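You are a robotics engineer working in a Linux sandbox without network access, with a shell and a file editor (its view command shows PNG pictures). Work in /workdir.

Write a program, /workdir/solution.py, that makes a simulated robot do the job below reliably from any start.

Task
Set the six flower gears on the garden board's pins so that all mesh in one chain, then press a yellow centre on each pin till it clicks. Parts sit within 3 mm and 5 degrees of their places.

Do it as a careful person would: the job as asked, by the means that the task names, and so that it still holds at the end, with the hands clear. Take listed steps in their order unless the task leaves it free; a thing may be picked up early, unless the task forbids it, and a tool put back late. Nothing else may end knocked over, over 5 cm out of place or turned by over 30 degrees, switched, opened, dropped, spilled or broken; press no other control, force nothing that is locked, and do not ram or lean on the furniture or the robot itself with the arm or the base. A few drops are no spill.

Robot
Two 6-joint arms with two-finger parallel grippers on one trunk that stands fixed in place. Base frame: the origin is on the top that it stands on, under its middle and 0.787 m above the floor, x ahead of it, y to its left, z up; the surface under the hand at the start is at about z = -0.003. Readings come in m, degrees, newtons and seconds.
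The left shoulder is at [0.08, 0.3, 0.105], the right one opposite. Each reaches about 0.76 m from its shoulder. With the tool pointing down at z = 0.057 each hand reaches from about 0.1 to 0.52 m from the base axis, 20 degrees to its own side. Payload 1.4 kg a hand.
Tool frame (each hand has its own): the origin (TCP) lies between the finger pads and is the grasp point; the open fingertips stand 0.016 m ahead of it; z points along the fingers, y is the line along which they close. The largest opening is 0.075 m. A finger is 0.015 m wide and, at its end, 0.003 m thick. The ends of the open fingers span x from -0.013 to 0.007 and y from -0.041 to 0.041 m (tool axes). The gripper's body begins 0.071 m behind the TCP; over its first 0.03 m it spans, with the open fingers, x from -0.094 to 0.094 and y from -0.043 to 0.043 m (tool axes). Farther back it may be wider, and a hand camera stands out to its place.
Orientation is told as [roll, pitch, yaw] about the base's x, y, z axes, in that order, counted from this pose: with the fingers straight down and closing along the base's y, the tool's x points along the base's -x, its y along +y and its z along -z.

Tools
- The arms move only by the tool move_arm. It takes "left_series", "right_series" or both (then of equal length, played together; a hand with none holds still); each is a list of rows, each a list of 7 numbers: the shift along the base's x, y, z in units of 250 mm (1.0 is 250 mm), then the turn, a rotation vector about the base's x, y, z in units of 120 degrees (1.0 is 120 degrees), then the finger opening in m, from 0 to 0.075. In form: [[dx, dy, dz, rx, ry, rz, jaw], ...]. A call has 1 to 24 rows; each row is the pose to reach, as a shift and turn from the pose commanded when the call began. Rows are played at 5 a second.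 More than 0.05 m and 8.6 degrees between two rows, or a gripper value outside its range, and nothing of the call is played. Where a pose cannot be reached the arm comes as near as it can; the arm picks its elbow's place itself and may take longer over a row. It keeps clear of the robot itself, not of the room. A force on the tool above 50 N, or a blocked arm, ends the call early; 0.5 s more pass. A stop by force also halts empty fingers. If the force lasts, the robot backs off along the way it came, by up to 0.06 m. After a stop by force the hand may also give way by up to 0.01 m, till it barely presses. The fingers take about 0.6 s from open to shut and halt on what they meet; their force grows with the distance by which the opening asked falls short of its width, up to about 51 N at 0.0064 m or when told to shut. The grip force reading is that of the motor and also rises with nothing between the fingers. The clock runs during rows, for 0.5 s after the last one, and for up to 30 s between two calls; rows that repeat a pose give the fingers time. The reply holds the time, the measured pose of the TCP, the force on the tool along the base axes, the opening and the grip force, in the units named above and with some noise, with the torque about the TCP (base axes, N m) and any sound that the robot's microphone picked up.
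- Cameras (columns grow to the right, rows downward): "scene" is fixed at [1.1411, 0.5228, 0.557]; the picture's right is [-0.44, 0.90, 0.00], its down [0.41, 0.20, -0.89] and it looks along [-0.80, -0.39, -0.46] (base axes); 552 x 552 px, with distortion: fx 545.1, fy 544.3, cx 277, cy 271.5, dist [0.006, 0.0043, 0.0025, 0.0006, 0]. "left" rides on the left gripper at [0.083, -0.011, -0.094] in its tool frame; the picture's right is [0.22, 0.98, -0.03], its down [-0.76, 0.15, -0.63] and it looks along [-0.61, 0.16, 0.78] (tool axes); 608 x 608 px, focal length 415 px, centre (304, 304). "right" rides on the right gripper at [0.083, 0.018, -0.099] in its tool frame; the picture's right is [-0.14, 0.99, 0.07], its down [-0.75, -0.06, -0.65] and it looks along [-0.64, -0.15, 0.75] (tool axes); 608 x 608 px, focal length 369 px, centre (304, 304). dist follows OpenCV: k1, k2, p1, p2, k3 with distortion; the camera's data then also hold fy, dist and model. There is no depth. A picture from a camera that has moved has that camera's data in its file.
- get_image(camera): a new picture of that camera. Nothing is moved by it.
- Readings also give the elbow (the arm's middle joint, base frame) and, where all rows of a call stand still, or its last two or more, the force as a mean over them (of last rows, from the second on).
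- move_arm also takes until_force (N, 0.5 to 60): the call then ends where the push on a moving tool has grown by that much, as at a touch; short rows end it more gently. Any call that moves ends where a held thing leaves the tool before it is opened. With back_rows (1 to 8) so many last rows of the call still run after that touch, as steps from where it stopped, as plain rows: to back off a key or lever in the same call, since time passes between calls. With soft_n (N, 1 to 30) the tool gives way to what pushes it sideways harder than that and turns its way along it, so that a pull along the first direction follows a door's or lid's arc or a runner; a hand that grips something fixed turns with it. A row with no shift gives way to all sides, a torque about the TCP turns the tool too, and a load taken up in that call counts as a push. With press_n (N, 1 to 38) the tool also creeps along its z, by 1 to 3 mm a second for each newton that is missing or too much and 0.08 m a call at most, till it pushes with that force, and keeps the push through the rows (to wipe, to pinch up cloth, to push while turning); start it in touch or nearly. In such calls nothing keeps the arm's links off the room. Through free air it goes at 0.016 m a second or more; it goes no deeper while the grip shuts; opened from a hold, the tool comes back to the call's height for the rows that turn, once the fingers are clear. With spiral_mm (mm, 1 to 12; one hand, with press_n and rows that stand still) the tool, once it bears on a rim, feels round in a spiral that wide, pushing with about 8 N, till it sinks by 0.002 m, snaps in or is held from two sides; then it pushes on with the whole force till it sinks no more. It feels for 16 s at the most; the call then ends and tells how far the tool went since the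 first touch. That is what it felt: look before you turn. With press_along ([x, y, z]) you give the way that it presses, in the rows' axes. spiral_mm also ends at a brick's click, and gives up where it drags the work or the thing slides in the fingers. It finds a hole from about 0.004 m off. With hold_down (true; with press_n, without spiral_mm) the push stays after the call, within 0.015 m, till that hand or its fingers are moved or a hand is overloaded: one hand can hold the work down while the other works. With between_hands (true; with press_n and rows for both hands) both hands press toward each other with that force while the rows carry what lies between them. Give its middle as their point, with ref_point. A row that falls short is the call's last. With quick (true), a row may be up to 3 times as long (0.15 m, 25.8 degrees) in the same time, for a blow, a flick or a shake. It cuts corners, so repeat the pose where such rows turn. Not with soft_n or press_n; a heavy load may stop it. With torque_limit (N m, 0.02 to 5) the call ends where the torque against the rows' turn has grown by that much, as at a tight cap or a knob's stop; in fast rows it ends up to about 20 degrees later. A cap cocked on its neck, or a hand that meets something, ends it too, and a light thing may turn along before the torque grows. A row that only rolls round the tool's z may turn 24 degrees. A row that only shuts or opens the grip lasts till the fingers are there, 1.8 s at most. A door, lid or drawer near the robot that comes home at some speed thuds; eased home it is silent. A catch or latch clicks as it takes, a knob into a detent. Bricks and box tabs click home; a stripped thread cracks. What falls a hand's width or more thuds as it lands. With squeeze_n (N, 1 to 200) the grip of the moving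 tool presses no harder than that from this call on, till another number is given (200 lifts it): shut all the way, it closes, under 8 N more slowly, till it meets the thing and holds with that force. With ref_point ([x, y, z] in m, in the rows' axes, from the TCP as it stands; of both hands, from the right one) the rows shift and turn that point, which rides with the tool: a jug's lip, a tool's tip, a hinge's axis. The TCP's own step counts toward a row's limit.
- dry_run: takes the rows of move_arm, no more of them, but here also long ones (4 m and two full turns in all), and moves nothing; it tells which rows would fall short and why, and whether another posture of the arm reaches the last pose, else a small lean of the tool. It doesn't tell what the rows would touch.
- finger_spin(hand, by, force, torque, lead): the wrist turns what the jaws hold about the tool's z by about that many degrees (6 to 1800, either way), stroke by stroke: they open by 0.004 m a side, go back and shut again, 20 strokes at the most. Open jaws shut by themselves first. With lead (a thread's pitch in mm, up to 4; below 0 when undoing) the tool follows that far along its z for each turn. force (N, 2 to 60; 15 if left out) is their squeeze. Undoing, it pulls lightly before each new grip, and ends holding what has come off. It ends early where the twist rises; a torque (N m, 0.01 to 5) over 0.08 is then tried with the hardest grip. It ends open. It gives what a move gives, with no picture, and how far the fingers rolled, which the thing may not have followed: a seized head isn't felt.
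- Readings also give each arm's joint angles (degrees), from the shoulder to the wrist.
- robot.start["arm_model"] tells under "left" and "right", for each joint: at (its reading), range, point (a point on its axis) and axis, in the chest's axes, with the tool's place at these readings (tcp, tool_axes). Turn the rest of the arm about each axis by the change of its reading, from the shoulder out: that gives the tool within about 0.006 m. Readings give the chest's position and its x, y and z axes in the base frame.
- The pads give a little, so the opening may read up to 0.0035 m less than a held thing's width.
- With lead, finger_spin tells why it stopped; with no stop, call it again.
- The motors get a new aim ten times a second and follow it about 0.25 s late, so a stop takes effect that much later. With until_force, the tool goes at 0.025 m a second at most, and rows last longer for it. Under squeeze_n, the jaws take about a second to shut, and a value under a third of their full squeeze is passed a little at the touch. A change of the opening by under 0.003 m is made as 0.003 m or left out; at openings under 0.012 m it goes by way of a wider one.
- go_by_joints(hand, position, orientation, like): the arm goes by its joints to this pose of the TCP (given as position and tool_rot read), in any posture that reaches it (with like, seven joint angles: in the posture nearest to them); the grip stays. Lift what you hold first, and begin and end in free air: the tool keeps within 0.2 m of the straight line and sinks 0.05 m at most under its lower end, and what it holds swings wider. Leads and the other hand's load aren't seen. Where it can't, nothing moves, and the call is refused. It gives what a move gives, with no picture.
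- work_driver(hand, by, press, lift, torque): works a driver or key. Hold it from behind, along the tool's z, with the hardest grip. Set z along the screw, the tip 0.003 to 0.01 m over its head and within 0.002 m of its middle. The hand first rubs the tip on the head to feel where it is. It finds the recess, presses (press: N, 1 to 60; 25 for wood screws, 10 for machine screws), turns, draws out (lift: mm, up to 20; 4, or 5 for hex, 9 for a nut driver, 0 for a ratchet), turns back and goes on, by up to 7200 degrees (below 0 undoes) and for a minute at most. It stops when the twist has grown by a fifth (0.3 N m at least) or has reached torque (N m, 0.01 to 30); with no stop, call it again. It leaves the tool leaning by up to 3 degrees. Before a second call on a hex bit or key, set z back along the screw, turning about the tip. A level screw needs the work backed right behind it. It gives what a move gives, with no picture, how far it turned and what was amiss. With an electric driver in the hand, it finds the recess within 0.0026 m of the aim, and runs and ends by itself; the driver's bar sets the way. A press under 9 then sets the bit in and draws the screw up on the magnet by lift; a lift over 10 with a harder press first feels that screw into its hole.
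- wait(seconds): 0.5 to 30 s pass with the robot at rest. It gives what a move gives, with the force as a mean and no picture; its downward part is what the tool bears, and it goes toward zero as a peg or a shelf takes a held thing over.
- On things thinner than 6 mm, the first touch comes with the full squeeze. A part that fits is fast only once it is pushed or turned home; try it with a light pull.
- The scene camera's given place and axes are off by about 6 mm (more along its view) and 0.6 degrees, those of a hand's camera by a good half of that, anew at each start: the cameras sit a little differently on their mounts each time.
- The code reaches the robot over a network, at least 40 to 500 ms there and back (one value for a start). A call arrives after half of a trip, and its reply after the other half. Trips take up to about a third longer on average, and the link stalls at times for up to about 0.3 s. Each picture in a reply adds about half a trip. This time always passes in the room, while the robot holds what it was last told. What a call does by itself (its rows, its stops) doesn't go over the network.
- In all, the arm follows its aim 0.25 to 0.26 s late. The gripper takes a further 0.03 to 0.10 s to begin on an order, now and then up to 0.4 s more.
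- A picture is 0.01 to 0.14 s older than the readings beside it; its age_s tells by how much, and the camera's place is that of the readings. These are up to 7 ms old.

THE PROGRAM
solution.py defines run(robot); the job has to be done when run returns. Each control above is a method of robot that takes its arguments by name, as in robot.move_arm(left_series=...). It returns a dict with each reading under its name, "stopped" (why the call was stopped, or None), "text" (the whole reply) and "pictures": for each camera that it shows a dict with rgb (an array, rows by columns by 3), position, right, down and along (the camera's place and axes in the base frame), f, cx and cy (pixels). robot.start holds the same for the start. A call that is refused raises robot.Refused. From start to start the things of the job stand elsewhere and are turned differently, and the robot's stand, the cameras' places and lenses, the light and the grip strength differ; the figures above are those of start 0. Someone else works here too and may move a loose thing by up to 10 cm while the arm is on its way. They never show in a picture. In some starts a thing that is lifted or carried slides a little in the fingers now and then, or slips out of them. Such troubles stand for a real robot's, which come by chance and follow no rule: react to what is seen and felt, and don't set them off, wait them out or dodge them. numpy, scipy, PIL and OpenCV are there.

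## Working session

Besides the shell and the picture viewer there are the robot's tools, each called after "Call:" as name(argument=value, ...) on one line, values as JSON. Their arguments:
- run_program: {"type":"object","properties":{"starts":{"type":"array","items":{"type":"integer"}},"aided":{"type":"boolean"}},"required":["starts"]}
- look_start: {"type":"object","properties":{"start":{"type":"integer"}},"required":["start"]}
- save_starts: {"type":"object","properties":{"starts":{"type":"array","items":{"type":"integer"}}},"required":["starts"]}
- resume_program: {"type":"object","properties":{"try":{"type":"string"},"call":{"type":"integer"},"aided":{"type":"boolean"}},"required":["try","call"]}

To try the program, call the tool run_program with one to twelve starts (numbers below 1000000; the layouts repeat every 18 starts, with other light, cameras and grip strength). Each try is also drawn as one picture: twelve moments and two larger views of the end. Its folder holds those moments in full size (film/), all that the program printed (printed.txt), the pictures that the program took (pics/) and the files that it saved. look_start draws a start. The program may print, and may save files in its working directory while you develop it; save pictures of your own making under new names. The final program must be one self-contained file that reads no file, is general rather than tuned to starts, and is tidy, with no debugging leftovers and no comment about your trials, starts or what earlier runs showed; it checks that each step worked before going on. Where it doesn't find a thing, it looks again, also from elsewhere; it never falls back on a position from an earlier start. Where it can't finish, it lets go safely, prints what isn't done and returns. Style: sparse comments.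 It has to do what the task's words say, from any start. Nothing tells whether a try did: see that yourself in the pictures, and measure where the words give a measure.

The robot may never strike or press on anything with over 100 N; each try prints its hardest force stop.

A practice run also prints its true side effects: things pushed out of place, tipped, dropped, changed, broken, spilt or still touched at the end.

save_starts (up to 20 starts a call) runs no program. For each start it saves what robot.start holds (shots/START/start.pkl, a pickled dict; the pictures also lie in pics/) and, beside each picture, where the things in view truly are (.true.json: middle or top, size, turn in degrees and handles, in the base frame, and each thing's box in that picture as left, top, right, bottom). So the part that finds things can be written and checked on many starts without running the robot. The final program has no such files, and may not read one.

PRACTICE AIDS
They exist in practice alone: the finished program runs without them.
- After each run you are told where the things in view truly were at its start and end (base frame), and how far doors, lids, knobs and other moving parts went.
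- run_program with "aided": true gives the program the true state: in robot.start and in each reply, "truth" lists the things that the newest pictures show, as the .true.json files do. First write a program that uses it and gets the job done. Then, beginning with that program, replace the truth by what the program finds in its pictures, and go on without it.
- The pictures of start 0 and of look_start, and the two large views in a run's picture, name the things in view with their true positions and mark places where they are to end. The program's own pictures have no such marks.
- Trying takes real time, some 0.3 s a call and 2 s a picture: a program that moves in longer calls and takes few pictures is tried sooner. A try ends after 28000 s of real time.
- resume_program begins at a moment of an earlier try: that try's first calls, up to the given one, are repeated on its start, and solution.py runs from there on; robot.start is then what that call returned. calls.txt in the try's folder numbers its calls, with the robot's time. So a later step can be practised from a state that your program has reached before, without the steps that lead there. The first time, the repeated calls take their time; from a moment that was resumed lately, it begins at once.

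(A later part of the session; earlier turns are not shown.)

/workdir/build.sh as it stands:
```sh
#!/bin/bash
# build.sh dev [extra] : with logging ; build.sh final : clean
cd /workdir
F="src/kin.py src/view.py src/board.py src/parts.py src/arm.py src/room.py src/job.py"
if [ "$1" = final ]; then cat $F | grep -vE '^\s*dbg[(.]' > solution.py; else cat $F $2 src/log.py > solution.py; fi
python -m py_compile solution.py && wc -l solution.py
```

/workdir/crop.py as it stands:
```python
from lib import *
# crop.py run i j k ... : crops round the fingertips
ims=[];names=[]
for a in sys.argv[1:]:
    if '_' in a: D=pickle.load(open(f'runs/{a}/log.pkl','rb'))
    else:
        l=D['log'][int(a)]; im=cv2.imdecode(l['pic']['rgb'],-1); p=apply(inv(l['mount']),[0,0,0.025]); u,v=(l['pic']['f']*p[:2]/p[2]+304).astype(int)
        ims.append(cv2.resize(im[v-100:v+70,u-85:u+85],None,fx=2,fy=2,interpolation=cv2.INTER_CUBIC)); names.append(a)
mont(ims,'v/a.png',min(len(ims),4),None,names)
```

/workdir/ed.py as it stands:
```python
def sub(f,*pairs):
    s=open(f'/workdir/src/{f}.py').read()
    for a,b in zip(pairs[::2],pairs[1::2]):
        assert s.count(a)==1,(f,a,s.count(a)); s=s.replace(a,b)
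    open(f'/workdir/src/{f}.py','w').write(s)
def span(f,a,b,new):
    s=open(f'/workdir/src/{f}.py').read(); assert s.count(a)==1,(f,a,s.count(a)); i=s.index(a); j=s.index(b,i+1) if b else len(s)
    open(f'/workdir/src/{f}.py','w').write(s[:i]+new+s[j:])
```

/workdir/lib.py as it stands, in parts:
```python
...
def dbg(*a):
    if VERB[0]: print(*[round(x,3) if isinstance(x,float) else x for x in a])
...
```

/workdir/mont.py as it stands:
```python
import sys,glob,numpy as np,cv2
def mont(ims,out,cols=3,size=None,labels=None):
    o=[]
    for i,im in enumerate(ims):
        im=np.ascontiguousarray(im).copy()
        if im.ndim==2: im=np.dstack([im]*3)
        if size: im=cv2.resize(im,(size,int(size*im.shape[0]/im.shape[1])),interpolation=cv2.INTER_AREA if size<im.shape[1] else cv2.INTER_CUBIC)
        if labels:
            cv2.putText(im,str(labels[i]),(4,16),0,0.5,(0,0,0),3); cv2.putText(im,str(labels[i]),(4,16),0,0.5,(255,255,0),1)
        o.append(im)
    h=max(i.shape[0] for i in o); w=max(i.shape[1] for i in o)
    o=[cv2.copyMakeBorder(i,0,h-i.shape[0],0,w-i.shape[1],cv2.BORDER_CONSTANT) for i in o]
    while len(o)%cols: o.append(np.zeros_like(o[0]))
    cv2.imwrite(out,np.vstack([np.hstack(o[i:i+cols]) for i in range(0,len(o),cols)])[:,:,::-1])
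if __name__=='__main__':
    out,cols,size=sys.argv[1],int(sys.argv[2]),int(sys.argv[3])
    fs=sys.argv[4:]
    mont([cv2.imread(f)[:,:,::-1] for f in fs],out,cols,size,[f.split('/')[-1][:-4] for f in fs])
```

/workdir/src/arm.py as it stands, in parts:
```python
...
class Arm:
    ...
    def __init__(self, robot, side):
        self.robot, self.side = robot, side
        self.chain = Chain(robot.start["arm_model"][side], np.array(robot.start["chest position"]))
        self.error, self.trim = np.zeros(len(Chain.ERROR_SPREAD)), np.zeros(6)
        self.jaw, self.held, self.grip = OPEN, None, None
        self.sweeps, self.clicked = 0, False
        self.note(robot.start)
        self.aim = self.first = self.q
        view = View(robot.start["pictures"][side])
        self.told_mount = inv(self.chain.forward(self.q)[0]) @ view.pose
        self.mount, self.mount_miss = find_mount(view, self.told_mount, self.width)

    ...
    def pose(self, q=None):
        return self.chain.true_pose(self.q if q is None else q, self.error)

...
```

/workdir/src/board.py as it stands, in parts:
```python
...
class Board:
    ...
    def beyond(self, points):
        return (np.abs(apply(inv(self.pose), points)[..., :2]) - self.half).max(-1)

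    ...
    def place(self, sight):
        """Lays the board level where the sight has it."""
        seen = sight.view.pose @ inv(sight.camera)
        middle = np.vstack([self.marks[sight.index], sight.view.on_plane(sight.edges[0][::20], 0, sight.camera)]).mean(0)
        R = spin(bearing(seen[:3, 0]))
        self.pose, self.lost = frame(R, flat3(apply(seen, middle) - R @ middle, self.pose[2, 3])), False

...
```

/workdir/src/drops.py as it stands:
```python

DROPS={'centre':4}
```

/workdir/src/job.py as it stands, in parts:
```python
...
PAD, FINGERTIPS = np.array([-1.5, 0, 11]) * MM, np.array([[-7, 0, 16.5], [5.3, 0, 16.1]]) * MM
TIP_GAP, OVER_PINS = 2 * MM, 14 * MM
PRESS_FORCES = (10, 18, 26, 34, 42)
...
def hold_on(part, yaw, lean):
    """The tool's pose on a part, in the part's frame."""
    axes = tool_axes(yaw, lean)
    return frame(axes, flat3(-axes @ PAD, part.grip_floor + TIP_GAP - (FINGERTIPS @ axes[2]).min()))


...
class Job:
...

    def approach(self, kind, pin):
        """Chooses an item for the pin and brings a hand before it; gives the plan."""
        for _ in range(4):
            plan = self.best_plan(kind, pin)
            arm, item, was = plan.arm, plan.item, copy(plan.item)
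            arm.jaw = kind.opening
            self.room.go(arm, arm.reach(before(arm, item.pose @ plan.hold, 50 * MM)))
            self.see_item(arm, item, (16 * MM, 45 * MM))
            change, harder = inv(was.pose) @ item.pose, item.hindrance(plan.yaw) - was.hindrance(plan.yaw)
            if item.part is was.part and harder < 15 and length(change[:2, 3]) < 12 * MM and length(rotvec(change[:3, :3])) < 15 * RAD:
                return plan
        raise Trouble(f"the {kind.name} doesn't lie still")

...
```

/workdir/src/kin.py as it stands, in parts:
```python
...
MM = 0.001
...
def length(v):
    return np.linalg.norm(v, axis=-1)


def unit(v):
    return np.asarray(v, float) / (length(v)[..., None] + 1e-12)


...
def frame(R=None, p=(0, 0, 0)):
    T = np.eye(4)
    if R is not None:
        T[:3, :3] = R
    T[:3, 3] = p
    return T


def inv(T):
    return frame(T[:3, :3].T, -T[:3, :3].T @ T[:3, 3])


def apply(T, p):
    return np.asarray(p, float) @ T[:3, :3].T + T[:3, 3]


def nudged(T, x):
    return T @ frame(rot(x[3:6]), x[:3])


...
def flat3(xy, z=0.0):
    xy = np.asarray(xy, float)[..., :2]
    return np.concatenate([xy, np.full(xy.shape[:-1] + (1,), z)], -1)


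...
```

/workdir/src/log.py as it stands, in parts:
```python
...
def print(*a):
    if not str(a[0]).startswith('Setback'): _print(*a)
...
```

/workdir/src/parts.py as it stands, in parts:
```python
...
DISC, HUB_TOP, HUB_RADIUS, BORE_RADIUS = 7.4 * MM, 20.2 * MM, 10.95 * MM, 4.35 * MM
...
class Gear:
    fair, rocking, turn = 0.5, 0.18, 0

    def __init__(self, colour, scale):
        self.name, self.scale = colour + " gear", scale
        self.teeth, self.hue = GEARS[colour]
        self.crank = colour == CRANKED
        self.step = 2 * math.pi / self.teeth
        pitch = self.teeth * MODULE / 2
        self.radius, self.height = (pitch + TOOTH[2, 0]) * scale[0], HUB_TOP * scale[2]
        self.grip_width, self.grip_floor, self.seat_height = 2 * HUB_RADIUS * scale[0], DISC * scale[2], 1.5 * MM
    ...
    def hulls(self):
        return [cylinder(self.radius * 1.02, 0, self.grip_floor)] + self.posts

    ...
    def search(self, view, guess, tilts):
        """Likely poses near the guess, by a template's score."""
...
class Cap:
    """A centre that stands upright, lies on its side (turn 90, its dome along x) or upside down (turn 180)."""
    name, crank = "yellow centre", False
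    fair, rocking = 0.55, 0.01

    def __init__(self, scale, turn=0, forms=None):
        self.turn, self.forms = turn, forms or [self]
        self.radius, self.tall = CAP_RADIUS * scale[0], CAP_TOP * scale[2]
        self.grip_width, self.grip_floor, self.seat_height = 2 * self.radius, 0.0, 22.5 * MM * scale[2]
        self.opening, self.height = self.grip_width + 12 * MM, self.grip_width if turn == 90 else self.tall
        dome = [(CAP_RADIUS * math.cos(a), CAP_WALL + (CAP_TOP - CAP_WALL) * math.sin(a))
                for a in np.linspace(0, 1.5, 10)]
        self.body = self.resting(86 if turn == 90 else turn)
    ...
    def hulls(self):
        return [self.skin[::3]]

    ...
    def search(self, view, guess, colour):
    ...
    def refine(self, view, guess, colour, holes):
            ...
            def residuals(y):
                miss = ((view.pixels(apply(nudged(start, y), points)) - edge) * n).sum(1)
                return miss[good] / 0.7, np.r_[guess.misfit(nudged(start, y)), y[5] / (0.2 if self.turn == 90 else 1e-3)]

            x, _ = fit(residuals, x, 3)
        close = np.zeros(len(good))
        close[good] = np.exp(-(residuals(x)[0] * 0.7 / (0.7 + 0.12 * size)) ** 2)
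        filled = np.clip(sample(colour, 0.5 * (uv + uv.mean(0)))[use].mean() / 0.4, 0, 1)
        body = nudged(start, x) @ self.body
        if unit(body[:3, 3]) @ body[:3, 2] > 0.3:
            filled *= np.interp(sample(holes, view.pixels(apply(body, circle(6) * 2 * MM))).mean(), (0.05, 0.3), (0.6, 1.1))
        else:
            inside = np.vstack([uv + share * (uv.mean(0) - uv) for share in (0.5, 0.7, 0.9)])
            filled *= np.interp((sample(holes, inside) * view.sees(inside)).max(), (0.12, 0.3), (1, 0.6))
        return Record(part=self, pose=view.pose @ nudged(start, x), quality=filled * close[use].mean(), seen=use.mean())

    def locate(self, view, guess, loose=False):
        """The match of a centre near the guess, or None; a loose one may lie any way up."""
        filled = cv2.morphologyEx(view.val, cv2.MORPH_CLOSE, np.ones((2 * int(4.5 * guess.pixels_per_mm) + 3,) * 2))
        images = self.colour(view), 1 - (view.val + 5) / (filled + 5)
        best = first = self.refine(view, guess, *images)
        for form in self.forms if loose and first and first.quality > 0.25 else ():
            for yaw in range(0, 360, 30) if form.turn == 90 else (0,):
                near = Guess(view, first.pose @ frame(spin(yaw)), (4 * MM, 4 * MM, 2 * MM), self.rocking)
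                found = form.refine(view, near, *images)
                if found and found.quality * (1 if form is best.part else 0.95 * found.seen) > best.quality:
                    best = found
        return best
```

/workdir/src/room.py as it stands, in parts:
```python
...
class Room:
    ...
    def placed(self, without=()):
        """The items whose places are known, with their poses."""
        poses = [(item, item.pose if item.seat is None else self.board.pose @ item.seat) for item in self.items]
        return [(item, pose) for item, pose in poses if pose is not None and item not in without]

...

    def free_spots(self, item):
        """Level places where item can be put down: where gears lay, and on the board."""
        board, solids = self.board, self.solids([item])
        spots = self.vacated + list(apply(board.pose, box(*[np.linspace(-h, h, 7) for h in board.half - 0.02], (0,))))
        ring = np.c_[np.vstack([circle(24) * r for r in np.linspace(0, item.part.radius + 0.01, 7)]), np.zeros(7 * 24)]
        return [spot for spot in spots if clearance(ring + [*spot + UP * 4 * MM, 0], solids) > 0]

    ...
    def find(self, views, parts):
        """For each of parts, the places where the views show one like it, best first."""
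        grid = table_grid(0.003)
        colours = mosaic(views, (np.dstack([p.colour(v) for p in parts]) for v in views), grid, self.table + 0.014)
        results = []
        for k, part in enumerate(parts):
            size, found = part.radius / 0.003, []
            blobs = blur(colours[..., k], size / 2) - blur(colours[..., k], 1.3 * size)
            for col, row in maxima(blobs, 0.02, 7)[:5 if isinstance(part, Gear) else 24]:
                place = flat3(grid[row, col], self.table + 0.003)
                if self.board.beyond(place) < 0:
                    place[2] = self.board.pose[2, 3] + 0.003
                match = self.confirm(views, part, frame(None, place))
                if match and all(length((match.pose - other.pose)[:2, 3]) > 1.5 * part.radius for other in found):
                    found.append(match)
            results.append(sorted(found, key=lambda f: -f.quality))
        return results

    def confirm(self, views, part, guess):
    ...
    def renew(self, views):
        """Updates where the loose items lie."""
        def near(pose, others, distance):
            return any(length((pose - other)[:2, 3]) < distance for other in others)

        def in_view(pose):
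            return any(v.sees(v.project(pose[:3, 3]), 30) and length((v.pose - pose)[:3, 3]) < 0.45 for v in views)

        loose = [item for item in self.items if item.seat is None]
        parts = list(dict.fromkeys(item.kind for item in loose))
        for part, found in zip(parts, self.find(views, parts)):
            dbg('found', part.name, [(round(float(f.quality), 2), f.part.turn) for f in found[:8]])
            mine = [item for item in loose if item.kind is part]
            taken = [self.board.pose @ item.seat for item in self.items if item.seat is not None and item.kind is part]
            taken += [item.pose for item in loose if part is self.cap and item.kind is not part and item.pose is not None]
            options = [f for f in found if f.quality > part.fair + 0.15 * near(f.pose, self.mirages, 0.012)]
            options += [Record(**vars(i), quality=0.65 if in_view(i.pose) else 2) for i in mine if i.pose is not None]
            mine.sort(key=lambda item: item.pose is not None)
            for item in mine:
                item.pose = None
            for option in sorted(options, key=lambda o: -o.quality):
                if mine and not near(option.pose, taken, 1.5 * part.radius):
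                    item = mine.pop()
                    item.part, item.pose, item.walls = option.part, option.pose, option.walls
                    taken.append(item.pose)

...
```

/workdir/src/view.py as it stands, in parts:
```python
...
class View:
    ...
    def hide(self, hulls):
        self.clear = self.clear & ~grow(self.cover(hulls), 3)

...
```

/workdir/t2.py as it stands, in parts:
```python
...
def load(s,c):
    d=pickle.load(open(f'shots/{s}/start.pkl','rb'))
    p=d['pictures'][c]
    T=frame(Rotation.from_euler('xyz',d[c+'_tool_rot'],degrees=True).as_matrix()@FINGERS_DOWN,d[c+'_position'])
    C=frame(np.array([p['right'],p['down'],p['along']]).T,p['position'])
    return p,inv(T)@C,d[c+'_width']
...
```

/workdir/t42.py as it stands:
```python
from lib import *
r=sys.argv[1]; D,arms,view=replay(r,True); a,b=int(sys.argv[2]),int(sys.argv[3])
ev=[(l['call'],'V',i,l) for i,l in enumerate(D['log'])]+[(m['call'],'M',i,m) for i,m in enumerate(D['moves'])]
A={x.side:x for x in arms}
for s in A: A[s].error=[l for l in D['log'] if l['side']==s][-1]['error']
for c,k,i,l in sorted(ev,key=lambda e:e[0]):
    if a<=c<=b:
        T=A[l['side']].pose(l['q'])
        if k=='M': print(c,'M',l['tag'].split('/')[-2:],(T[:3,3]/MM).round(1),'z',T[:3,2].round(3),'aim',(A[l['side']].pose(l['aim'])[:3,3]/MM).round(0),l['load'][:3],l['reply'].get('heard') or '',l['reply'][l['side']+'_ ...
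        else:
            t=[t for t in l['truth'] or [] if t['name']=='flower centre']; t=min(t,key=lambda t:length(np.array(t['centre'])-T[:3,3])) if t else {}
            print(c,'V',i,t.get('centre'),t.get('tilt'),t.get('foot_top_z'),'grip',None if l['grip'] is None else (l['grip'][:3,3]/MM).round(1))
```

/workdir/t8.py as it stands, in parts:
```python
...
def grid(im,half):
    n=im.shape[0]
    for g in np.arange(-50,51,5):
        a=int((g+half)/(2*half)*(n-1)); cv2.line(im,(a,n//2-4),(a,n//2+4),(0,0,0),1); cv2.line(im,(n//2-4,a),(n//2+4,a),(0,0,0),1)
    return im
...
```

View /workdir/v/a.png

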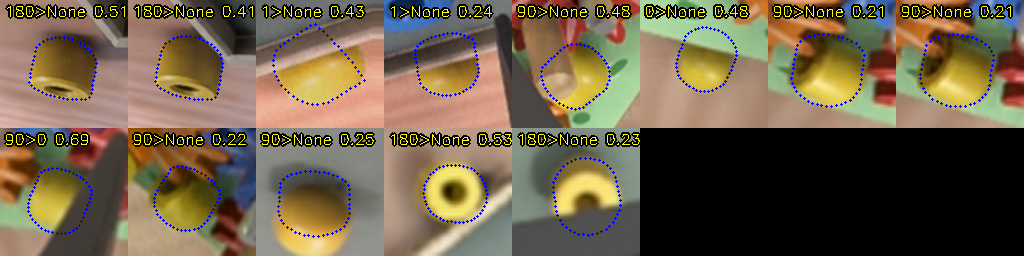

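```bash
cd /workdir && python t42.py 021_start13 162 176 | grep M; python - <<'EOF'
import pickle
D=pickle.load(open('/workdir/runs/021_start13/log.pkl','rb'))
for i in (65,66): print([t for t in D['log'][i]['truth'] if 'blue' in t['name'] or 'tray' in t['name']])
EOF
python crop.py 021_start13 65 66; grep -E 'TROUBLE|found y|DETOUR|snap' runs/021_start13/dbg.txt | tr -d ',()' | cut -c1-110 | tail -n +3;  grep -E 'TROUBLE|found y|DETOUR|snap' runs/021_start15/dbg.txt | tr -d ',()' | cut -c1-110
```

```text
163 M ['pick', 'settle'] [ 418.9 -171.    50.4] z [ 0.22  0.15 -0.96] aim [ 417. -171.   46.] [-0.1 -0.1  1.2]  0.0385
165 M ['pick', 'glide'] [ 422.7 -168.1   27.7] z [ 0.22  0.15 -0.96] aim [ 421. -168.   23.] [ 0.4 -0.1  0.8]  0.0385
166 M ['mount', 'pick'] [ 421.5 -168.7   24.3] z [ 0.21  0.14 -0.97] aim [ 420. -168.   20.] [-1.3 -1.2  0. ]  0.0385
167 M ['pick', 'set_jaw'] [ 422.8 -167.6   26. ] z [ 0.22  0.15 -0.96] aim [ 423. -168.   26.] [1.2 0.5 0.1]  0.0323
168 M ['recover', 'set_jaw'] [ 421.9 -168.1   25.8] z [ 0.21  0.15 -0.97] aim [ 423. -168.   26.] [0.8 0.  0.5]  0.0443
169 M ['withdraw', 'glide'] [ 418.8 -168.9   42.4] z [ 0.19  0.14 -0.97] aim [ 422. -168.   51.] [ 0.  -0.3 -1.1]  0.0443
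170 M ['travel', 'travel'] [ 410.8 -173.8   74.2] z [ 0.2   0.15 -0.97] aim [ 411. -175.   73.] [ 1.2 -0.3  0. ]  0.0383
172 M ['pick', 'settle'] [ 417.9 -171.8   50.9] z [ 0.22  0.15 -0.96] aim [ 419. -172.   47.] [0.1 0.8 0.6]  0.0383
174 M ['pick', 'glide'] [ 422.9 -169.8   26.8] z [ 0.21  0.15 -0.97] aim [ 423. -169.   23.] [1.1 0.3 0.7]  0.0383
175 M ['pick', 'set_jaw'] [ 422.9 -169.4   26. ] z [ 0.21  0.15 -0.97] aim [ 423. -169.   23.] [0.2 0.4 1.9]  0.0215
176 M ['pick', 'glide'] [ 419.1 -170.7   41.6] z [ 0.18  0.14 -0.97] aim [ 423. -169.   50.] [-0.6  0.3 -1.1]  0.0215
[{'name': 'blue flower gear', 'centre': [0.425, -0.165, 0.01], 'size': [0.06, 0.057, 0.021], 'yaw': -50.0, 'tilt': 0, 'foot_top_z': [0.0, 0.021]}, {'name': 'activity tray', 'centre': [0.333, -0.244, 0.001], 'size': [0.25, 0.26, 0.012], 'yaw': -90.0, 'tilt': 0, 'foot_top_z': [-0.005, 0.007]}, {'name': 'activity tray', 'centre': [0.318, 0.36, 0.001], 'size': [0.25, 0.26, 0.012], 'yaw': -86.0, 'tilt': 0, 'foot_top_z': [-0.005, 0.007]}]
[{'name': 'blue flower gear', 'centre': [0.426, -0.166, 0.01], 'size': [0.06, 0.057, 0.021], 'yaw': -50.0, 'tilt': 0, 'foot_top_z': [0.0, 0.021]}, {'name': 'activity tray', 'centre': [0.333, -0.244, 0.001], 'size': [0.25, 0.26, 0.012], 'yaw': -90.0, 'tilt': 0, 'foot_top_z': [-0.005, 0.007]}, {'name': 'activity tray', 'centre': [0.318, 0.36, 0.001], 'size': [0.25, 0.26, 0.012], 'yaw': -86.0, 'tilt': 0, 'foot_top_z': [-0.005, 0.007]}]
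225 362 TROUBLE DEV DROP
240 387 TROUBLE DEV DROP
258 412 press 10 snap [-0.1 -1.1 11.7]
274 436 TROUBLE DEV DROP
289 458 TROUBLE DEV DROP
307 486 press 10 snap [-0.2 0.8 10.3]
314 500 found yellow centre [0.85 0 0.8 0 0.75 0 0.72 0 0.49 90]
321 519 found yellow centre [0.82 0 0.77 90 0.75 180 0.75 0 0.46 0 0.37 0]
324 532 plan yellow centre 180 'right' -25 -28 8 50 2 'DETOUR' 75 [0.282 -0.289 0.009]
345 571 TROUBLE the yellow centre missed its pin
355 585 TROUBLE the yellow centre missed its pin
361 596 TROUBLE the yellow centre needs another grip
362 597 plan yellow centre 180 'left' 15 -30 1 106 2 'DETOUR' 0 [0.327 0.279 -0.001]
375 624 TROUBLE no hand can bring the yellow centre to its pin
400 671 found yellow centre [0.82 90 0.67 0]
406 687 found yellow centre [0.9 90 0.75 90 0.7 90]
434 729 found yellow centre [0.9 0 0.9 90 0.86 0 0.8 0 0.76 0 0.47 90 0.43 0 0.36 90]
461 771 found yellow centre [0.91 0 0.9 90 0.83 0 0.81 0 0.78 0 0.67 0 0.47 90 0.46 90]
470 791 TROUBLE the left hand was stopped: stopped in row 7 left hand: the held thing left the tool; the comma
474 798 plan yellow centre 90 'right' -25 -106 10 60 2 'DETOUR' 75 [0.283 -0.287 0.007]
477 808 plan yellow centre 180 'right' -25 -109 9 61 2 'DETOUR' 75 [0.282 -0.289 0.009]
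481 819 TROUBLE the yellow centre doesn't lie still
482 821 plan yellow centre 90 'right' 35 -13 10 56 2 'DETOUR' 75 [0.276 -0.306 0.007]
484 825 plan yellow centre 180 'right' 35 -15 10 56 2 'DETOUR' 75 [0.276 -0.289 0.009]
496 847 plan yellow centre 180 'right' 0 0 -1 37 0 'DETOUR' 0 [0.279 -0.296 -0.001]
500 856 plan yellow centre 90 'right' 35 -12 0 80 2 'DETOUR' 75 [0.276 -0.306 0.007]
502 859 plan yellow centre 180 'right' 35 -7 1 77 2 'DETOUR' 75 [0.277 -0.304 0.009]
520 892 found yellow centre []
527 910 found yellow centre []
555 951 found yellow centre [0.89 90 0.83 0 0.78 0 0.69 0 0.64 90 0.55 90 0.51 90 0.49 90]
555 951 plan yellow centre 90 'left' -25 -88 13 74 2 'DETOUR' 75 [0.329 0.269 0.007]
567 977 plan yellow centre 90 'left' -10 75 9 179 2 'DETOUR' 0 [0.327 0.279 -0.001]
570 988 TROUBLE the yellow centre isn't where it was
571 990 plan yellow centre 90 'right' -25 30 6 54 2 'DETOUR' 75 [0.283 -0.287 0.007]
575 1001 plan yellow centre 90 'right' -25 87 12 57 2 'DETOUR' 75 [0.283 -0.287 0.007]
594 1041 found yellow centre [0.41 90 0.39 90 0.34 0 0.34 90 0.32 90 0.31 90]
594 1041 found yellow centre [0.41 90 0.39 90 0.34 0 0.34 90 0.32 90 0.31 90]
620 1078 found yellow centre [0.94 0 0.83 0 0.82 0 0.71 90 0.49 90 0.44 90 0.4 90]
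647 1121 found yellow centre [0.94 0 0.92 0 0.88 0 0.83 0 0.75 90 0.69 90 0.44 90 0.36 90]
665 1158 press 10 snap [-0.9 0.6 7.4]
686 1195 press 10 snap [0.2 0.8 9.8]
689 1200 TROUBLE no hand can bring the yellow centre to its pin
716 1238 found yellow centre [0.74 0 0.74 0 0.71 0 0.7 90 0.63 0 0.6 0 0.43 90 0.41 90]
716 1238 TROUBLE no hand can bring the yellow centre to its pin
743 1286 found yellow centre [0.86 90 0.68 0 0.68 0 0.65 0 0.62 0 0.6 90 0.48 90 0.44 90]
743 1286 TROUBLE no hand can bring the yellow centre to its pin
770 1331 found yellow centre [0.75 0 0.73 0 0.71 90 0.66 0 0.63 0 0.6 0 0.45 90 0.39 90]
770 1331 TROUBLE no hand can bring the yellow centre to its pin
73 109 found yellow centre [0.97 0 0.96 0 0.95 0 0.94 0 0.9 0 0.88 0 0.39 90]
225 352 press 26 snap [-0.7 -0.3 24.3]
240 375 TROUBLE DEV DROP
254 392 TROUBLE DEV DROP
268 412 TROUBLE DEV DROP
289 442 press 18 snap [-1.2 0.2 16.8]
310 476 press 26 snap [0.0 -0.4 24.5]
318 491 found yellow centre [0.71 0 0.53 0 0.46 0 0.44 0 0.41 0]
324 509 found yellow centre [0.83 0 0.43 0 0.41 0 0.3 90]
352 553 found yellow centre [0.9 0 0.85 0 0.85 0 0.76 0 0.65 90 0.42 0 0.34 90]
364 574 TROUBLE DEV DROP
386 603 press 26 snap [-1.2 0.6 24.8]
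389 608 plan yellow centre 90 'left' 25 -65 -2 107 0 'DETOUR' 75 [0.363 0.227 0.028]
391 613 plan yellow centre 180 'left' 25 -61 6 187 2 'DETOUR' 75 [0.363 0.226 0.029]
410 648 found yellow centre [0.81 0 0.79 90 0.71 90 0.7 90 0.54 90 0.51 90 0.5 90 0.38 90]
410 648 TROUBLE no hand can bring the yellow centre to its pin
410 648 TROUBLE no hand can bring the yellow centre to its pin
416 666 found yellow centre [0.89 90 0.87 90 0.76 90 0.69 0 0.54 90 0.48 0 0.46 0 0.37 0]
416 666 plan yellow centre 90 'left' 30 -39 4 157 2 'DETOUR' 0 [0.476 0.183 0.019]
418 671 TROUBLE the yellow centre isn't where it was
418 671 TROUBLE no hand can bring the yellow centre to its pin
423 683 found yellow centre [0.83 0 0.59 90 0.47 0 0.45 90 0.39 90 0.37 0 0.36 0 0.34 90]
428 702 found yellow centre [0.87 0 0.59 90 0.46 90 0.45 0 0.44 0 0.41 90 0.4 90 0.34 90]
455 745 found yellow centre [0.92 90 0.78 0 0.77 90 0.67 0 0.42 0]
455 745 plan yellow centre 90 'left' -20 93 4 84 2 'DETOUR' 75 [0.361 0.208 0.028]
470 778 TROUBLE no hand can bring the yellow centre to its pin
477 792 found yellow centre [0.92 0 0.78 0 0.77 90 0.73 90 0.55 90 0.53 90 0.51 90 0.44 0]
495 819 press 26 snap [-1.4 -0.4 24.6]
498 824 TROUBLE no hand can bring the yellow centre to its pin
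504 835 found yellow centre [0.82 90 0.75 90 0.72 90 0.54 90 0.47 0 0.42 90 0.4 90 0.33 0]
504 835 plan yellow centre 90 'left' 30 -38 3 93 2 'DETOUR' 75 [0.363 0.228 0.028]
506 841 TROUBLE the yellow centre isn't where it was
511 852 found yellow centre [0.86 0 0.84 0 0.57 90 0.48 0 0.44 0 0.41 0 0.39 0 0.35 90]
511 852 TROUBLE no hand can bring the yellow centre to its pin
517 869 found yellow centre [0.75 90 0.71 90 0.66 0 0.54 90 0.42 0 0.39 0]
517 869 TROUBLE no hand can bring the yellow centre to its pin
```

```bash
cd /workdir && cat > e6.py <<'EOF'
from ed import *
sub('parts',"first.quality > 0.25","first.quality > 0.15",
"""        body = nudged(start, x) @ self.body
        if unit(body[:3, 3]) @ body[:3, 2] > 0.3:
""","""        body = nudged(start, x) @ self.body
        bore_shows = unit(body[:3, 3]) @ body[:3, 2]
        if bore_shows > 0.3:
""",
"""        else:
            inside = np.vstack""","""        elif bore_shows < 0.1:
            inside = np.vstack""",
"    fair, rocking, turn = 0.5, 0.18, 0\n","    fair, rocking, tip_gap, turn = 0.5, 0.18, 3.5 * MM, 0\n",
"    fair, rocking = 0.55, 0.01\n","    fair, rocking, tip_gap = 0.55, 0.01, 2 * MM\n")
sub('job',"TIP_GAP, OVER_PINS = 2 * MM, 14 * MM","OVER_PINS = 14 * MM","part.grip_floor + TIP_GAP","part.grip_floor + part.tip_gap")
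sub('room',
"""                place = flat3(grid[row, col], self.table + 0.003)
                if self.board.beyond(place) < 0:
                    place[2] = self.board.pose[2, 3] + 0.003
                match = self.confirm(views, part, frame(None, place))
""","""                match = self.confirm(views, part, frame(None, self.ground(flat3(grid[row, col]))))
""",
"""    def free_spots(self, item):
""","""    def ground(self, place):
        \"\"\"The point under place on which a part would lie: on a seated gear, on the board, or on the table or a tray.\"\"\"
        discs = [pose[2, 3] + DISC for item, pose in self.placed() if item.seat is not None
                 and isinstance(item.part, Gear) and length(place[:2] - pose[:2, 3]) < item.part.radius]
        return flat3(place, max(discs, default=self.board.pose[2, 3] if self.board.beyond(place) < 0 else self.table + 0.003))

    def free_spots(self, item):
""",
"""        loose = [item for item in self.items if item.seat is None]
""","""        loose, views = [item for item in self.items if item.seat is None], [copy(view) for view in views]
        for view in views:
            view.hide([apply(inv(view.pose) @ pose, item.part.hulls()[-1]) for item, pose in self.placed(loose)])
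""")
EOF
python e6.py; python t44.py; ./build.sh dev src/drops.py
```

```text
False (0, 0) 14 [0.86 0.9  0.95]
False (0, None) 2 [0.32 0.37 0.42]
False (180, 180) 45 [0.69 0.85 1.03]
False (90, 90) 5 [0.7  0.77 0.88]
False (90, None) 1 [0.48 0.48 0.48]
True (0, 0) 5 [0.64 0.74 0.93]
True (0, None) 1 [0.51 0.51 0.51]
True (180, 180) 28 [0.7  0.81 1.  ]
True (180, 90) 2 [0.58 0.6  0.63]
True (180, None) 1 [0.36 0.36 0.36]
True (90, 0) 1 [0.69 0.69 0.69]
True (90, 90) 38 [0.63 0.78 0.9 ]
24.585020542144775
2015 solution.py
```

Call:
run_program(starts=[4,13,15,16], aided=true)

```text
start 4: the program ran to its end; ended at 2020 s after 1061 calls; force stops 0; side effects: none; picture: runs/022_start4/film.png
truly, at the start (base frame, m): garden board middle [0.296, -0.028, 0.021], turned 79.0 degrees; red flower gear middle [0.21, -0.362, 0.014], turned -153.0 degrees; blue flower gear middle [0.3, 0.234, 0.007], turned -119.0 degrees; orange flower gear middle [0.353, 0.348, 0.007], turned 150.0 degrees; white flower gear middle [0.208, -0.228, 0.007], turned 89.0 degrees; pink flower gear middle [0.305, -0.332, 0.007], turned -149.0 degrees; purple flower gear middle [0.462, 0.315, 0.007], turned -99.0 degrees; flower centre middle [0.229, -0.473, 0.0], turned -124.0 degrees; flower centre middle [0.297, -0.271, 0.005], turned -64.0 degrees; flower centre middle [0.351, -0.289, 0.005], turned 101.0 degrees; flower centre middle [0.403, 0.264, 0.005], turned 36.0 degrees; flower centre middle [0.36, 0.191, 0.005], turned 150.0 degrees; flower centre middle [0.448, 0.185, 0.005], turned 138.0 degrees; activity tray middle [0.4, 0.28, -0.002], turned 76.0 degrees; activity tray middle [0.255, -0.329, -0.002], turned 77.0 degrees; model tower middle [0.643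, 0.426, 0.077], turned -131.0 degrees
truly, at the end (base frame, m): garden board middle [0.295, -0.028, 0.021], turned 79.0 degrees; red flower gear middle [0.246, -0.124, 0.033], turned -168.0 degrees; blue flower gear middle [0.298, -0.081, 0.027], turned -151.0 degrees; orange flower gear middle [0.268, -0.031, 0.027], turned 124.0 degrees; white flower gear middle [0.311, -0.001, 0.027], turned -168.0 degrees; pink flower gear middle [0.291, 0.044, 0.027], turned -73.0 degrees; purple flower gear middle [0.351, 0.073, 0.027], turned -146.0 degrees; flower centre middle [0.245, -0.124, 0.047], turned -28.0 degrees; flower centre middle [0.291, 0.045, 0.047], turned -17.0 degrees; flower centre middle [0.298, -0.08, 0.047], turned 20.0 degrees; flower centre middle [0.312, -0.001, 0.047], turned 65.0 degrees; flower centre middle [0.268, -0.031, 0.047], turned -136.0 degrees; flower centre middle [0.351, 0.073, 0.047], turned 113.0 degrees; activity tray middle [0.259, -0.327, -0.002], turned 77.0 degrees; activity tray middle [0.383, 0.288, -0.002], turned 73.0 degrees; purple pyjama top middle [0.363, 0.657, -0.006], its own corners (two of the hem, then the upper outer ends) [[0.57, 0.417, -0.006], [0.66, 0.77, -0.005], [0.307, 0.954, -0.005], [0.173, 0.422, -0.005]], the middle of its top edge [0.146, 0.712, -0.006], 100% lying open
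The yellow centre has slipped out of the fingers.
The yellow centre has slipped out of the fingers.
The yellow centre has slipped out of the fingers.
The yellow centre has slipped out of the fingers.

start 13: the program ran to its end; ended at 954 s after 563 calls; force stops 0; side effects: none; picture: runs/022_start13/film.png
truly, at the start (base frame, m): garden board middle [0.358, 0.031, 0.024], turned -162.0 degrees; red flower gear middle [0.356, 0.361, 0.017], turned -89.0 degrees; blue flower gear middle [0.425, -0.165, 0.01], turned -50.0 degrees; orange flower gear middle [0.397, -0.302, 0.01], turned -16.0 degrees; white flower gear middle [0.325, 0.279, 0.01], turned -92.0 degrees; pink flower gear middle [0.264, 0.409, 0.01], turned -117.0 degrees; purple flower gear middle [0.279, -0.296, 0.01], turned 95.0 degrees; flower centre middle [0.315, 0.53, 0.004], turned 34.0 degrees; flower centre middle [0.398, 0.282, 0.008], turned -93.0 degrees; flower centre middle [0.249, 0.317, 0.008], turned -27.0 degrees; flower centre middle [0.276, -0.203, 0.008], turned 97.0 degrees; flower centre middle [0.321, -0.17, 0.008], turned -34.0 degrees; flower centre middle [0.273, -0.148, 0.008], turned 105.0 degrees; activity tray middle [0.333, -0.245, 0.001], turned -90.0 degrees; activity tray middle [0.318, 0.36, 0.001], turned -86.0 degrees; purple pyjama top middle [0.463, -0.606, -0.003], its own corners (two of the hem, then the upper outer ends) [[0.204, -0.423, -0.003], [0.203, -0.788, -0.002], [0.59, -0.88, -0.002], [0.591, -0.331, -0.002]], the middle of its top edge [0.687, -0.606, -0.003], 100% lying open
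truly, at the end (base frame, m): garden board middle [0.358, 0.031, 0.024], turned -162.0 degrees; red flower gear middle [0.462, 0.034, 0.037], turned -45.0 degrees; blue flower gear middle [0.4, 0.058, 0.031], turned -38.0 degrees; orange flower gear middle [0.373, 0.01, 0.031], turned 8.0 degrees; white flower gear middle [0.327, 0.032, 0.031], turned 169.0 degrees; pink flower gear middle [0.298, -0.007, 0.031], turned 149.0 degrees; purple flower gear middle [0.247, 0.031, 0.031], turned 153.0 degrees; flower centre middle [0.462, 0.034, 0.051], turned -132.0 degrees; flower centre middle [0.327, 0.032, 0.051], turned -134.0 degrees; flower centre middle [0.4, 0.058, 0.051], turned -50.0 degrees; flower centre middle [0.247, 0.031, 0.051], turned 131.0 degrees; flower centre middle [0.298, -0.007, 0.051], turned 151.0 degrees; flower centre middle [0.373, 0.009, 0.051], turned 105.0 degrees; activity tray middle [0.317, 0.36, 0.001], turned -86.0 degrees; activity tray middle [0.328, -0.25, 0.001], turned -90.0 degrees; purple pyjama top middle [0.463, -0.606, -0.003], its own corners (two of the hem, then the upper outer ends) [[0.204, -0.423, -0.003], [0.203, -0.787, -0.001], [0.59, -0.88, -0.002], [0.591, -0.331, -0.002]], the middle of its top edge [0.687, -0.606, -0.003], 100% lying open
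The yellow centre has slipped out of the fingers.
The yellow centre has slipped out of the fingers.
The yellow centre has slipped out of the fingers.
The yellow centre has slipped out of the fingers.

start 15: the program ran to its end; ended at 1198 s after 659 calls; force stops 0; side effects: none; picture: runs/022_start15/film.png
truly, at the start (base frame, m): garden board middle [0.482, 0.242, 0.023], turned -8.0 degrees; red flower gear middle [0.537, 0.66, 0.015], turned 26.0 degrees; blue flower gear middle [0.425, -0.009, 0.009], turned 42.0 degrees; orange flower gear middle [0.432, -0.115, 0.009], turned 153.0 degrees; white flower gear middle [0.548, 0.522, 0.009], turned -124.0 degrees; pink flower gear middle [0.427, 0.667, 0.009], turned -179.0 degrees; purple flower gear middle [0.333, -0.096, 0.009], turned -63.0 degrees; flower centre middle [0.46, 0.56, 0.006], turned 59.0 degrees; flower centre middle [0.481, 0.587, 0.006], turned -114.0 degrees; flower centre middle [0.531, 0.421, 0.002], turned 165.0 degrees; flower centre middle [0.281, -0.005, 0.006], turned -139.0 degrees; flower centre middle [0.506, 0.07, 0.002], turned -81.0 degrees; flower centre middle [0.298, 0.043, 0.006], turned -126.0 degrees; purple pyjama top middle [0.443, -0.461, -0.005], its own corners (two of the hem, then the upper outer ends) [[0.215, -0.241, -0.006], [0.158, -0.601, -0.004], [0.525, -0.752, -0.005], [0.611, -0.21, -0.005]], the middle of its top edge [0.664, -0.497, -0.006], 100% lying open; activity tray middle [0.373, -0.067, -0.001], turned -99.0 degrees; activity tray middle [0.488, 0.593, -0.001], turned -97.0 degrees
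truly, at the end (base frame, m): garden board middle [0.482, 0.242, 0.023], turned -8.0 degrees; red flower gear middle [0.394, 0.283, 0.037], turned -22.0 degrees; blue flower gear middle [0.436, 0.237, 0.03], turned 113.0 degrees; orange flower gear middle [0.479, 0.266, 0.03], turned -170.0 degrees; white flower gear middle [0.507, 0.228, 0.03], turned -123.0 degrees; pink flower gear middle [0.547, 0.249, 0.03], turned 74.0 degrees; purple flower gear middle [0.574, 0.195, 0.03], turned -7.0 degrees; flower centre middle [0.394, 0.283, 0.051], turned 6.0 degrees; flower centre middle [0.547, 0.248, 0.051], turned -151.0 degrees; flower centre middle [0.574, 0.196, 0.051], turned 140.0 degrees; flower centre middle [0.507, 0.228, 0.051], turned -78.0 degrees; flower centre middle [0.435, 0.237, 0.051], turned -53.0 degrees; flower centre middle [0.479, 0.266, 0.051], turned -31.0 degrees; purple pyjama top middle [0.443, -0.461, -0.005], its own corners (two of the hem, then the upper outer ends) [[0.215, -0.241, -0.006], [0.158, -0.601, -0.004], [0.525, -0.752, -0.005], [0.611, -0.21, -0.005]], the middle of its top edge [0.664, -0.497, -0.006], 100% lying open; activity tray middle [0.487, 0.594, -0.001], turned -97.0 degrees
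The yellow centre has slipped out of the fingers.
The yellow centre has slipped out of the fingers.
The yellow centre has slipped out of the fingers.
The yellow centre has slipped out of the fingers.

start 16: the program ran to its end; ended at 1366 s after 738 calls; force stops 0; side effects: none; picture: runs/022_start16/film.png
truly, at the start (base frame, m): garden board middle [0.397, 0.096, 0.027], turned -7.0 degrees; red flower gear middle [0.32, 0.405, 0.02], turned 111.0 degrees; blue flower gear middle [0.2, 0.393, 0.014], turned 79.0 degrees; orange flower gear middle [0.466, -0.316, 0.014], turned 136.0 degrees; white flower gear middle [0.365, 0.544, 0.008], turned 131.0 degrees; pink flower gear middle [0.429, -0.205, 0.014], turned 175.0 degrees; purple flower gear middle [0.367, -0.339, 0.014], turned 33.0 degrees; flower centre middle [0.335, 0.31, 0.012], turned 154.0 degrees; flower centre middle [0.289, 0.238, 0.006], turned -55.0 degrees; flower centre middle [0.269, 0.334, 0.012], turned 97.0 degrees; flower centre middle [0.308, -0.157, 0.006], turned -116.0 degrees; flower centre middle [0.539, -0.277, 0.006], turned -147.0 degrees; flower centre middle [0.372, -0.192, 0.012], turned 5.0 degrees; activity tray middle [0.396, -0.285, 0.004], turned -79.0 degrees; seeds tin middle [0.512, 0.398, 0.055], turned -50.0 degrees; activity tray middle [0.269, 0.366, 0.004], turned -76.0 degrees
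truly, at the end (base frame, m): garden board middle [0.396, 0.096, 0.027], turned -7.0 degrees; red flower gear middle [0.296, 0.141, 0.04], turned 108.0 degrees; blue flower gear middle [0.344, 0.09, 0.034], turned 10.0 degrees; orange flower gear middle [0.392, 0.123, 0.034], turned -140.0 degrees; white flower gear middle [0.425, 0.08, 0.034], turned 102.0 degrees; pink flower gear middle [0.469, 0.104, 0.034], turned -159.0 degrees; purple flower gear middle [0.501, 0.045, 0.034], turned 78.0 degrees; flower centre middle [0.32, 0.408, 0.012], turned -160.0 degrees; flower centre middle [0.296, 0.141, 0.054], turned -32.0 degrees; flower centre middle [0.425, 0.081, 0.054], turned 58.0 degrees; flower centre middle [0.343, 0.09, 0.054], turned -138.0 degrees; flower centre middle [0.502, 0.045, 0.054], turned -110.0 degrees; flower centre middle [0.392, 0.123, 0.054], turned 128.0 degrees; activity tray middle [0.268, 0.366, 0.004], turned -76.0 degrees; seeds tin middle [0.512, 0.398, 0.055], turned -50.0 degrees; activity tray middle [0.397, -0.285, 0.004], turned -79.0 degrees
The yellow centre has slipped out of the fingers.
The yellow centre has slipped out of the fingers.
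The yellow centre has slipped out of the fingers.
The yellow centre has slipped out of the fingers.
Not done: 1 of the centres are not on their pins.
```

```bash
cd /workdir && cat > t45.py <<'EOF'
from lib import *
# story of detours with the true state of the nearest loose centre
import re
r=sys.argv[1]; D=pickle.load(open(f'runs/{r}/log.pkl','rb')); a=int(sys.argv[2]) if len(sys.argv)>2 else 0; z=int(sys.argv[3]) if len(sys.argv)>3 else 9999
for line in open(f'runs/{r}/dbg.txt'):
    w=line.split()
    if not w[0].isdigit() or not a<=int(w[0])<=z: continue
    s=re.sub(r"[(),']",'',line.strip()).replace('yellow centre','cap')
    if w[2]=='see':
        l=D['log'][int(w[3])]
        if 'approach' not in l['tag']: continue
        v=np.array(l['pic']['position'])+0.17*np.array(l['pic']['along'])
        t=[t for t in l['truth'] if t['name']=='flower centre' and t['tilt']>5]
        t=t and min(t,key=lambda t:length(v-t['centre']))
        if t: print('   ',' '.join(s.split()[2:]),'TRUE',t['centre'],t['tilt'])
    elif re.search('TROUBLE|found y|DETOUR|snap',line): print(s[:90])
EOF
python t45.py 022_start16 | tail -75
```

```text
266 441 found cap [0.89 0 0.78 0]
272 457 found cap [0.89 0 0.78 0]
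300 499 found cap [0.93 0 0.91 0 0.89 0 0.85 90 0.78 0 0.52 90 0.49 0 0.48 90]
313 524 TROUBLE DEV DROP
    see 114 0 0.91 [-1.7 -3.9 3.4] 6.9 0.0 [] TRUE [0.327, -0.156, 0.009] 82
328 547 TROUBLE DEV DROP
    see 117 90 0.83 [21.5 -1.0 -0.2] -1.7 0.7 [np.int64380] TRUE [0.327, -0.156, 0.009] 82
    see 118 0 0.92 [-1.8 -3.7 3.6] 6.6 0.2 [] TRUE [0.411, 0.408, 0.006] 180
348 580 press 18 snap [1.1 0.5 17.9]
351 585 plan cap 90 right -25 98 3 136 2 DETOUR 75 [0.37 -0.349 0.01]
    see 124 90 0.76 [-3.9 -0.3 3.4] 1.6 2.7 [] TRUE [0.327, -0.156, 0.009] 82
366 616 plan cap 90 left 30 74 1 116 2 DETOUR 75 [0.321 0.392 0.01]
    see 127 90 0.51 [3.0 9.7 -6.8] -6.4 0.2 [np.int64185 np.int64355] TRUE [0.411, 0.408, 0.006] 180
    see 127 90 0.51 [3.0 9.8 -6.8] -6.5 0.2 [np.int64185 np.int64355] TRUE [0.411, 0.408, 0.006] 180
369 624 TROUBLE the cap isnt where it was
375 635 found cap [0.36 0]
381 652 found cap [0.74 0 0.65 0 0.52 90 0.45 0]
408 690 found cap [0.87 180 0.84 0 0.84 0 0.74 0 0.47 90 0.46 90 0.45 90 0.43 90]
    see 144 0 0.91 [-0.5 -3.0 -2.3] 6.0 0.4 [] TRUE [0.411, 0.408, 0.006] 180
426 731 press 18 snap [-1.9 -1.4 16.2]
    see 150 0 0.83 [-0.6 -2.3 -2.8] 0.8 0.3 [] TRUE [0.411, 0.408, 0.006] 180
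445 762 press 18 snap [0.0 0.9 18.2]
    see 156 0 0.87 [-1.0 -2.7 7.3] 1.3 0.7 [np.int64195] TRUE [0.411, 0.408, 0.006] 180
467 797 press 18 snap [-0.9 0.3 17.0]
470 801 plan cap 180 left 0 75 3 34 2 DETOUR 0 [0.32 0.403 0.003]
    see 162 180 1.01 [-0.9 1.0 -0.5] -2.4 0.3 [] TRUE [0.411, 0.408, 0.006] 180
487 834 found cap [1.01 180 0.55 90 0.47 90 0.47 90 0.39 0 0.38 0 0.37 0 0.36 90]
487 834 plan cap 180 left 0 45 10 13 2 DETOUR 0 [0.32 0.403 0.003]
    see 167 180 1.03 [0.0 0.2 -0.9] 4.2 0.1 [] TRUE [0.321, 0.405, 0.012] 180
504 870 found cap [1.04 180 0.67 90 0.51 90 0.49 90 0.49 0 0.44 0 0.37 90 0.31 0]
504 870 plan cap 180 left 0 45 10 13 2 DETOUR 0 [0.32 0.403 0.003]
    see 172 180 1.07 [-0.1 0.2 -1.5] 4.0 0.3 [] TRUE [0.321, 0.405, 0.012] 180
521 906 found cap [0.99 180 0.47 0 0.45 90 0.44 0 0.44 0 0.4 0 0.39 0 0.39 90]
521 906 plan cap 180 left 0 45 9 13 2 DETOUR 0 [0.32 0.403 0.003]
    see 177 180 1.06 [0.3 -0.2 -0.4] 4.1 0.2 [] TRUE [0.321, 0.405, 0.012] 180
533 931 TROUBLE the cap still doesnt lie ready for its pin
538 942 found cap [1.0 180 0.67 90 0.48 90 0.46 90 0.44 0 0.4 90 0.39 0 0.39 0]
538 942 plan cap 180 left 0 45 10 13 2 DETOUR 0 [0.32 0.403 0.003]
    see 182 180 1.07 [-0.2 -0.0 -1.0] 4.3 0.2 [] TRUE [0.319, 0.405, 0.012] 180
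554 978 found cap [1.02 180 0.57 90 0.5 0 0.5 90 0.47 0 0.39 90 0.35 90 0.31 0]
554 978 plan cap 180 left 0 45 11 13 2 DETOUR 0 [0.32 0.403 0.003]
    see 187 180 1.06 [0.1 0.0 -1.7] 4.5 0.2 [] TRUE [0.318, 0.404, 0.012] 180
571 1014 found cap [1.02 180 0.5 90 0.47 0 0.44 90 0.42 0 0.4 90 0.37 0 0.34 0]
571 1014 plan cap 180 left 0 45 11 13 2 DETOUR 0 [0.32 0.403 0.003]
    see 192 180 1.05 [-0.1 0.7 -2.3] 4.3 0.2 [] TRUE [0.32, 0.406, 0.012] 180
588 1050 found cap [1.01 180 0.6 0 0.52 90 0.47 90 0.41 0 0.39 0 0.36 0 0.32 0]
588 1050 plan cap 180 left 0 45 10 13 2 DETOUR 0 [0.32 0.403 0.003]
    see 197 180 1.06 [0.3 0.3 -1.2] 4.3 0.1 [] TRUE [0.321, 0.405, 0.012] 180
601 1076 TROUBLE the cap still doesnt lie ready for its pin
606 1087 found cap [1.01 180 0.49 90 0.46 90 0.42 0 0.39 90 0.37 0 0.34 90 0.32 90]
606 1087 plan cap 180 left 0 45 10 13 2 DETOUR 0 [0.32 0.403 0.003]
    see 202 180 1.04 [0.2 0.4 -1.5] 3.9 0.1 [] TRUE [0.321, 0.406, 0.012] 180
623 1123 found cap [1.04 180 0.53 90 0.48 90 0.44 0 0.43 90 0.42 90 0.38 0 0.36 0]
623 1123 plan cap 180 left 0 45 11 13 2 DETOUR 0 [0.32 0.403 0.003]
    see 207 180 1.06 [0.1 0.5 -1.8] 4.3 0.2 [] TRUE [0.321, 0.405, 0.012] 180
640 1158 found cap [1.01 180 0.59 90 0.52 90 0.43 0 0.43 0 0.39 0 0.38 90 0.36 0]
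640 1158 plan cap 180 left 0 45 11 13 2 DETOUR 0 [0.32 0.403 0.003]
    see 212 180 1.07 [0.3 0.4 -1.5] 4.3 0.3 [] TRUE [0.325, 0.407, 0.012] 180
657 1194 found cap [1.0 180 0.55 90 0.53 90 0.46 90 0.36 0 0.34 90 0.34 90 0.33 0]
657 1194 plan cap 180 left 0 45 11 13 2 DETOUR 0 [0.32 0.403 0.003]
    see 217 180 1.03 [-0.0 0.6 -2.1] 4.1 0.3 [] TRUE [0.32, 0.405, 0.012] 180
669 1219 TROUBLE the cap still doesnt lie ready for its pin
674 1230 found cap [1.01 180 0.7 90 0.47 90 0.45 90 0.43 0 0.4 90 0.4 90 0.33 90]
674 1230 plan cap 180 left 0 45 10 13 2 DETOUR 0 [0.32 0.403 0.003]
    see 222 180 1.06 [0.1 -0.2 -0.6] 4.3 0.2 [] TRUE [0.324, 0.41, 0.012] 180
690 1265 found cap [1.03 180 0.61 90 0.49 90 0.47 90 0.43 0 0.43 0 0.36 90 0.35 90]
690 1265 plan cap 180 left 0 45 11 13 2 DETOUR 0 [0.32 0.403 0.003]
    see 227 180 1.04 [0.3 0.1 -1.4] 4.6 0.1 [] TRUE [0.32, 0.405, 0.012] 180
707 1301 found cap [1.03 180 0.5 90 0.48 0 0.45 90 0.43 0 0.42 90 0.4 0 0.38 0]
707 1301 plan cap 180 left 0 45 10 13 2 DETOUR 0 [0.32 0.403 0.003]
    see 232 180 1.05 [-0.1 0.2 -1.5] 4.0 0.1 [] TRUE [0.319, 0.406, 0.012] 180
723 1336 found cap [0.99 180 0.45 90 0.44 90 0.41 0 0.38 90 0.37 0 0.33 0 0.32 90]
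723 1336 plan cap 180 left 0 45 11 13 2 DETOUR 0 [0.32 0.403 0.003]
    see 237 180 1.05 [-0.0 0.5 -1.9] 4.1 0.3 [] TRUE [0.319, 0.403, 0.012] 180
736 1362 TROUBLE the cap still doesnt lie ready for its pin
```

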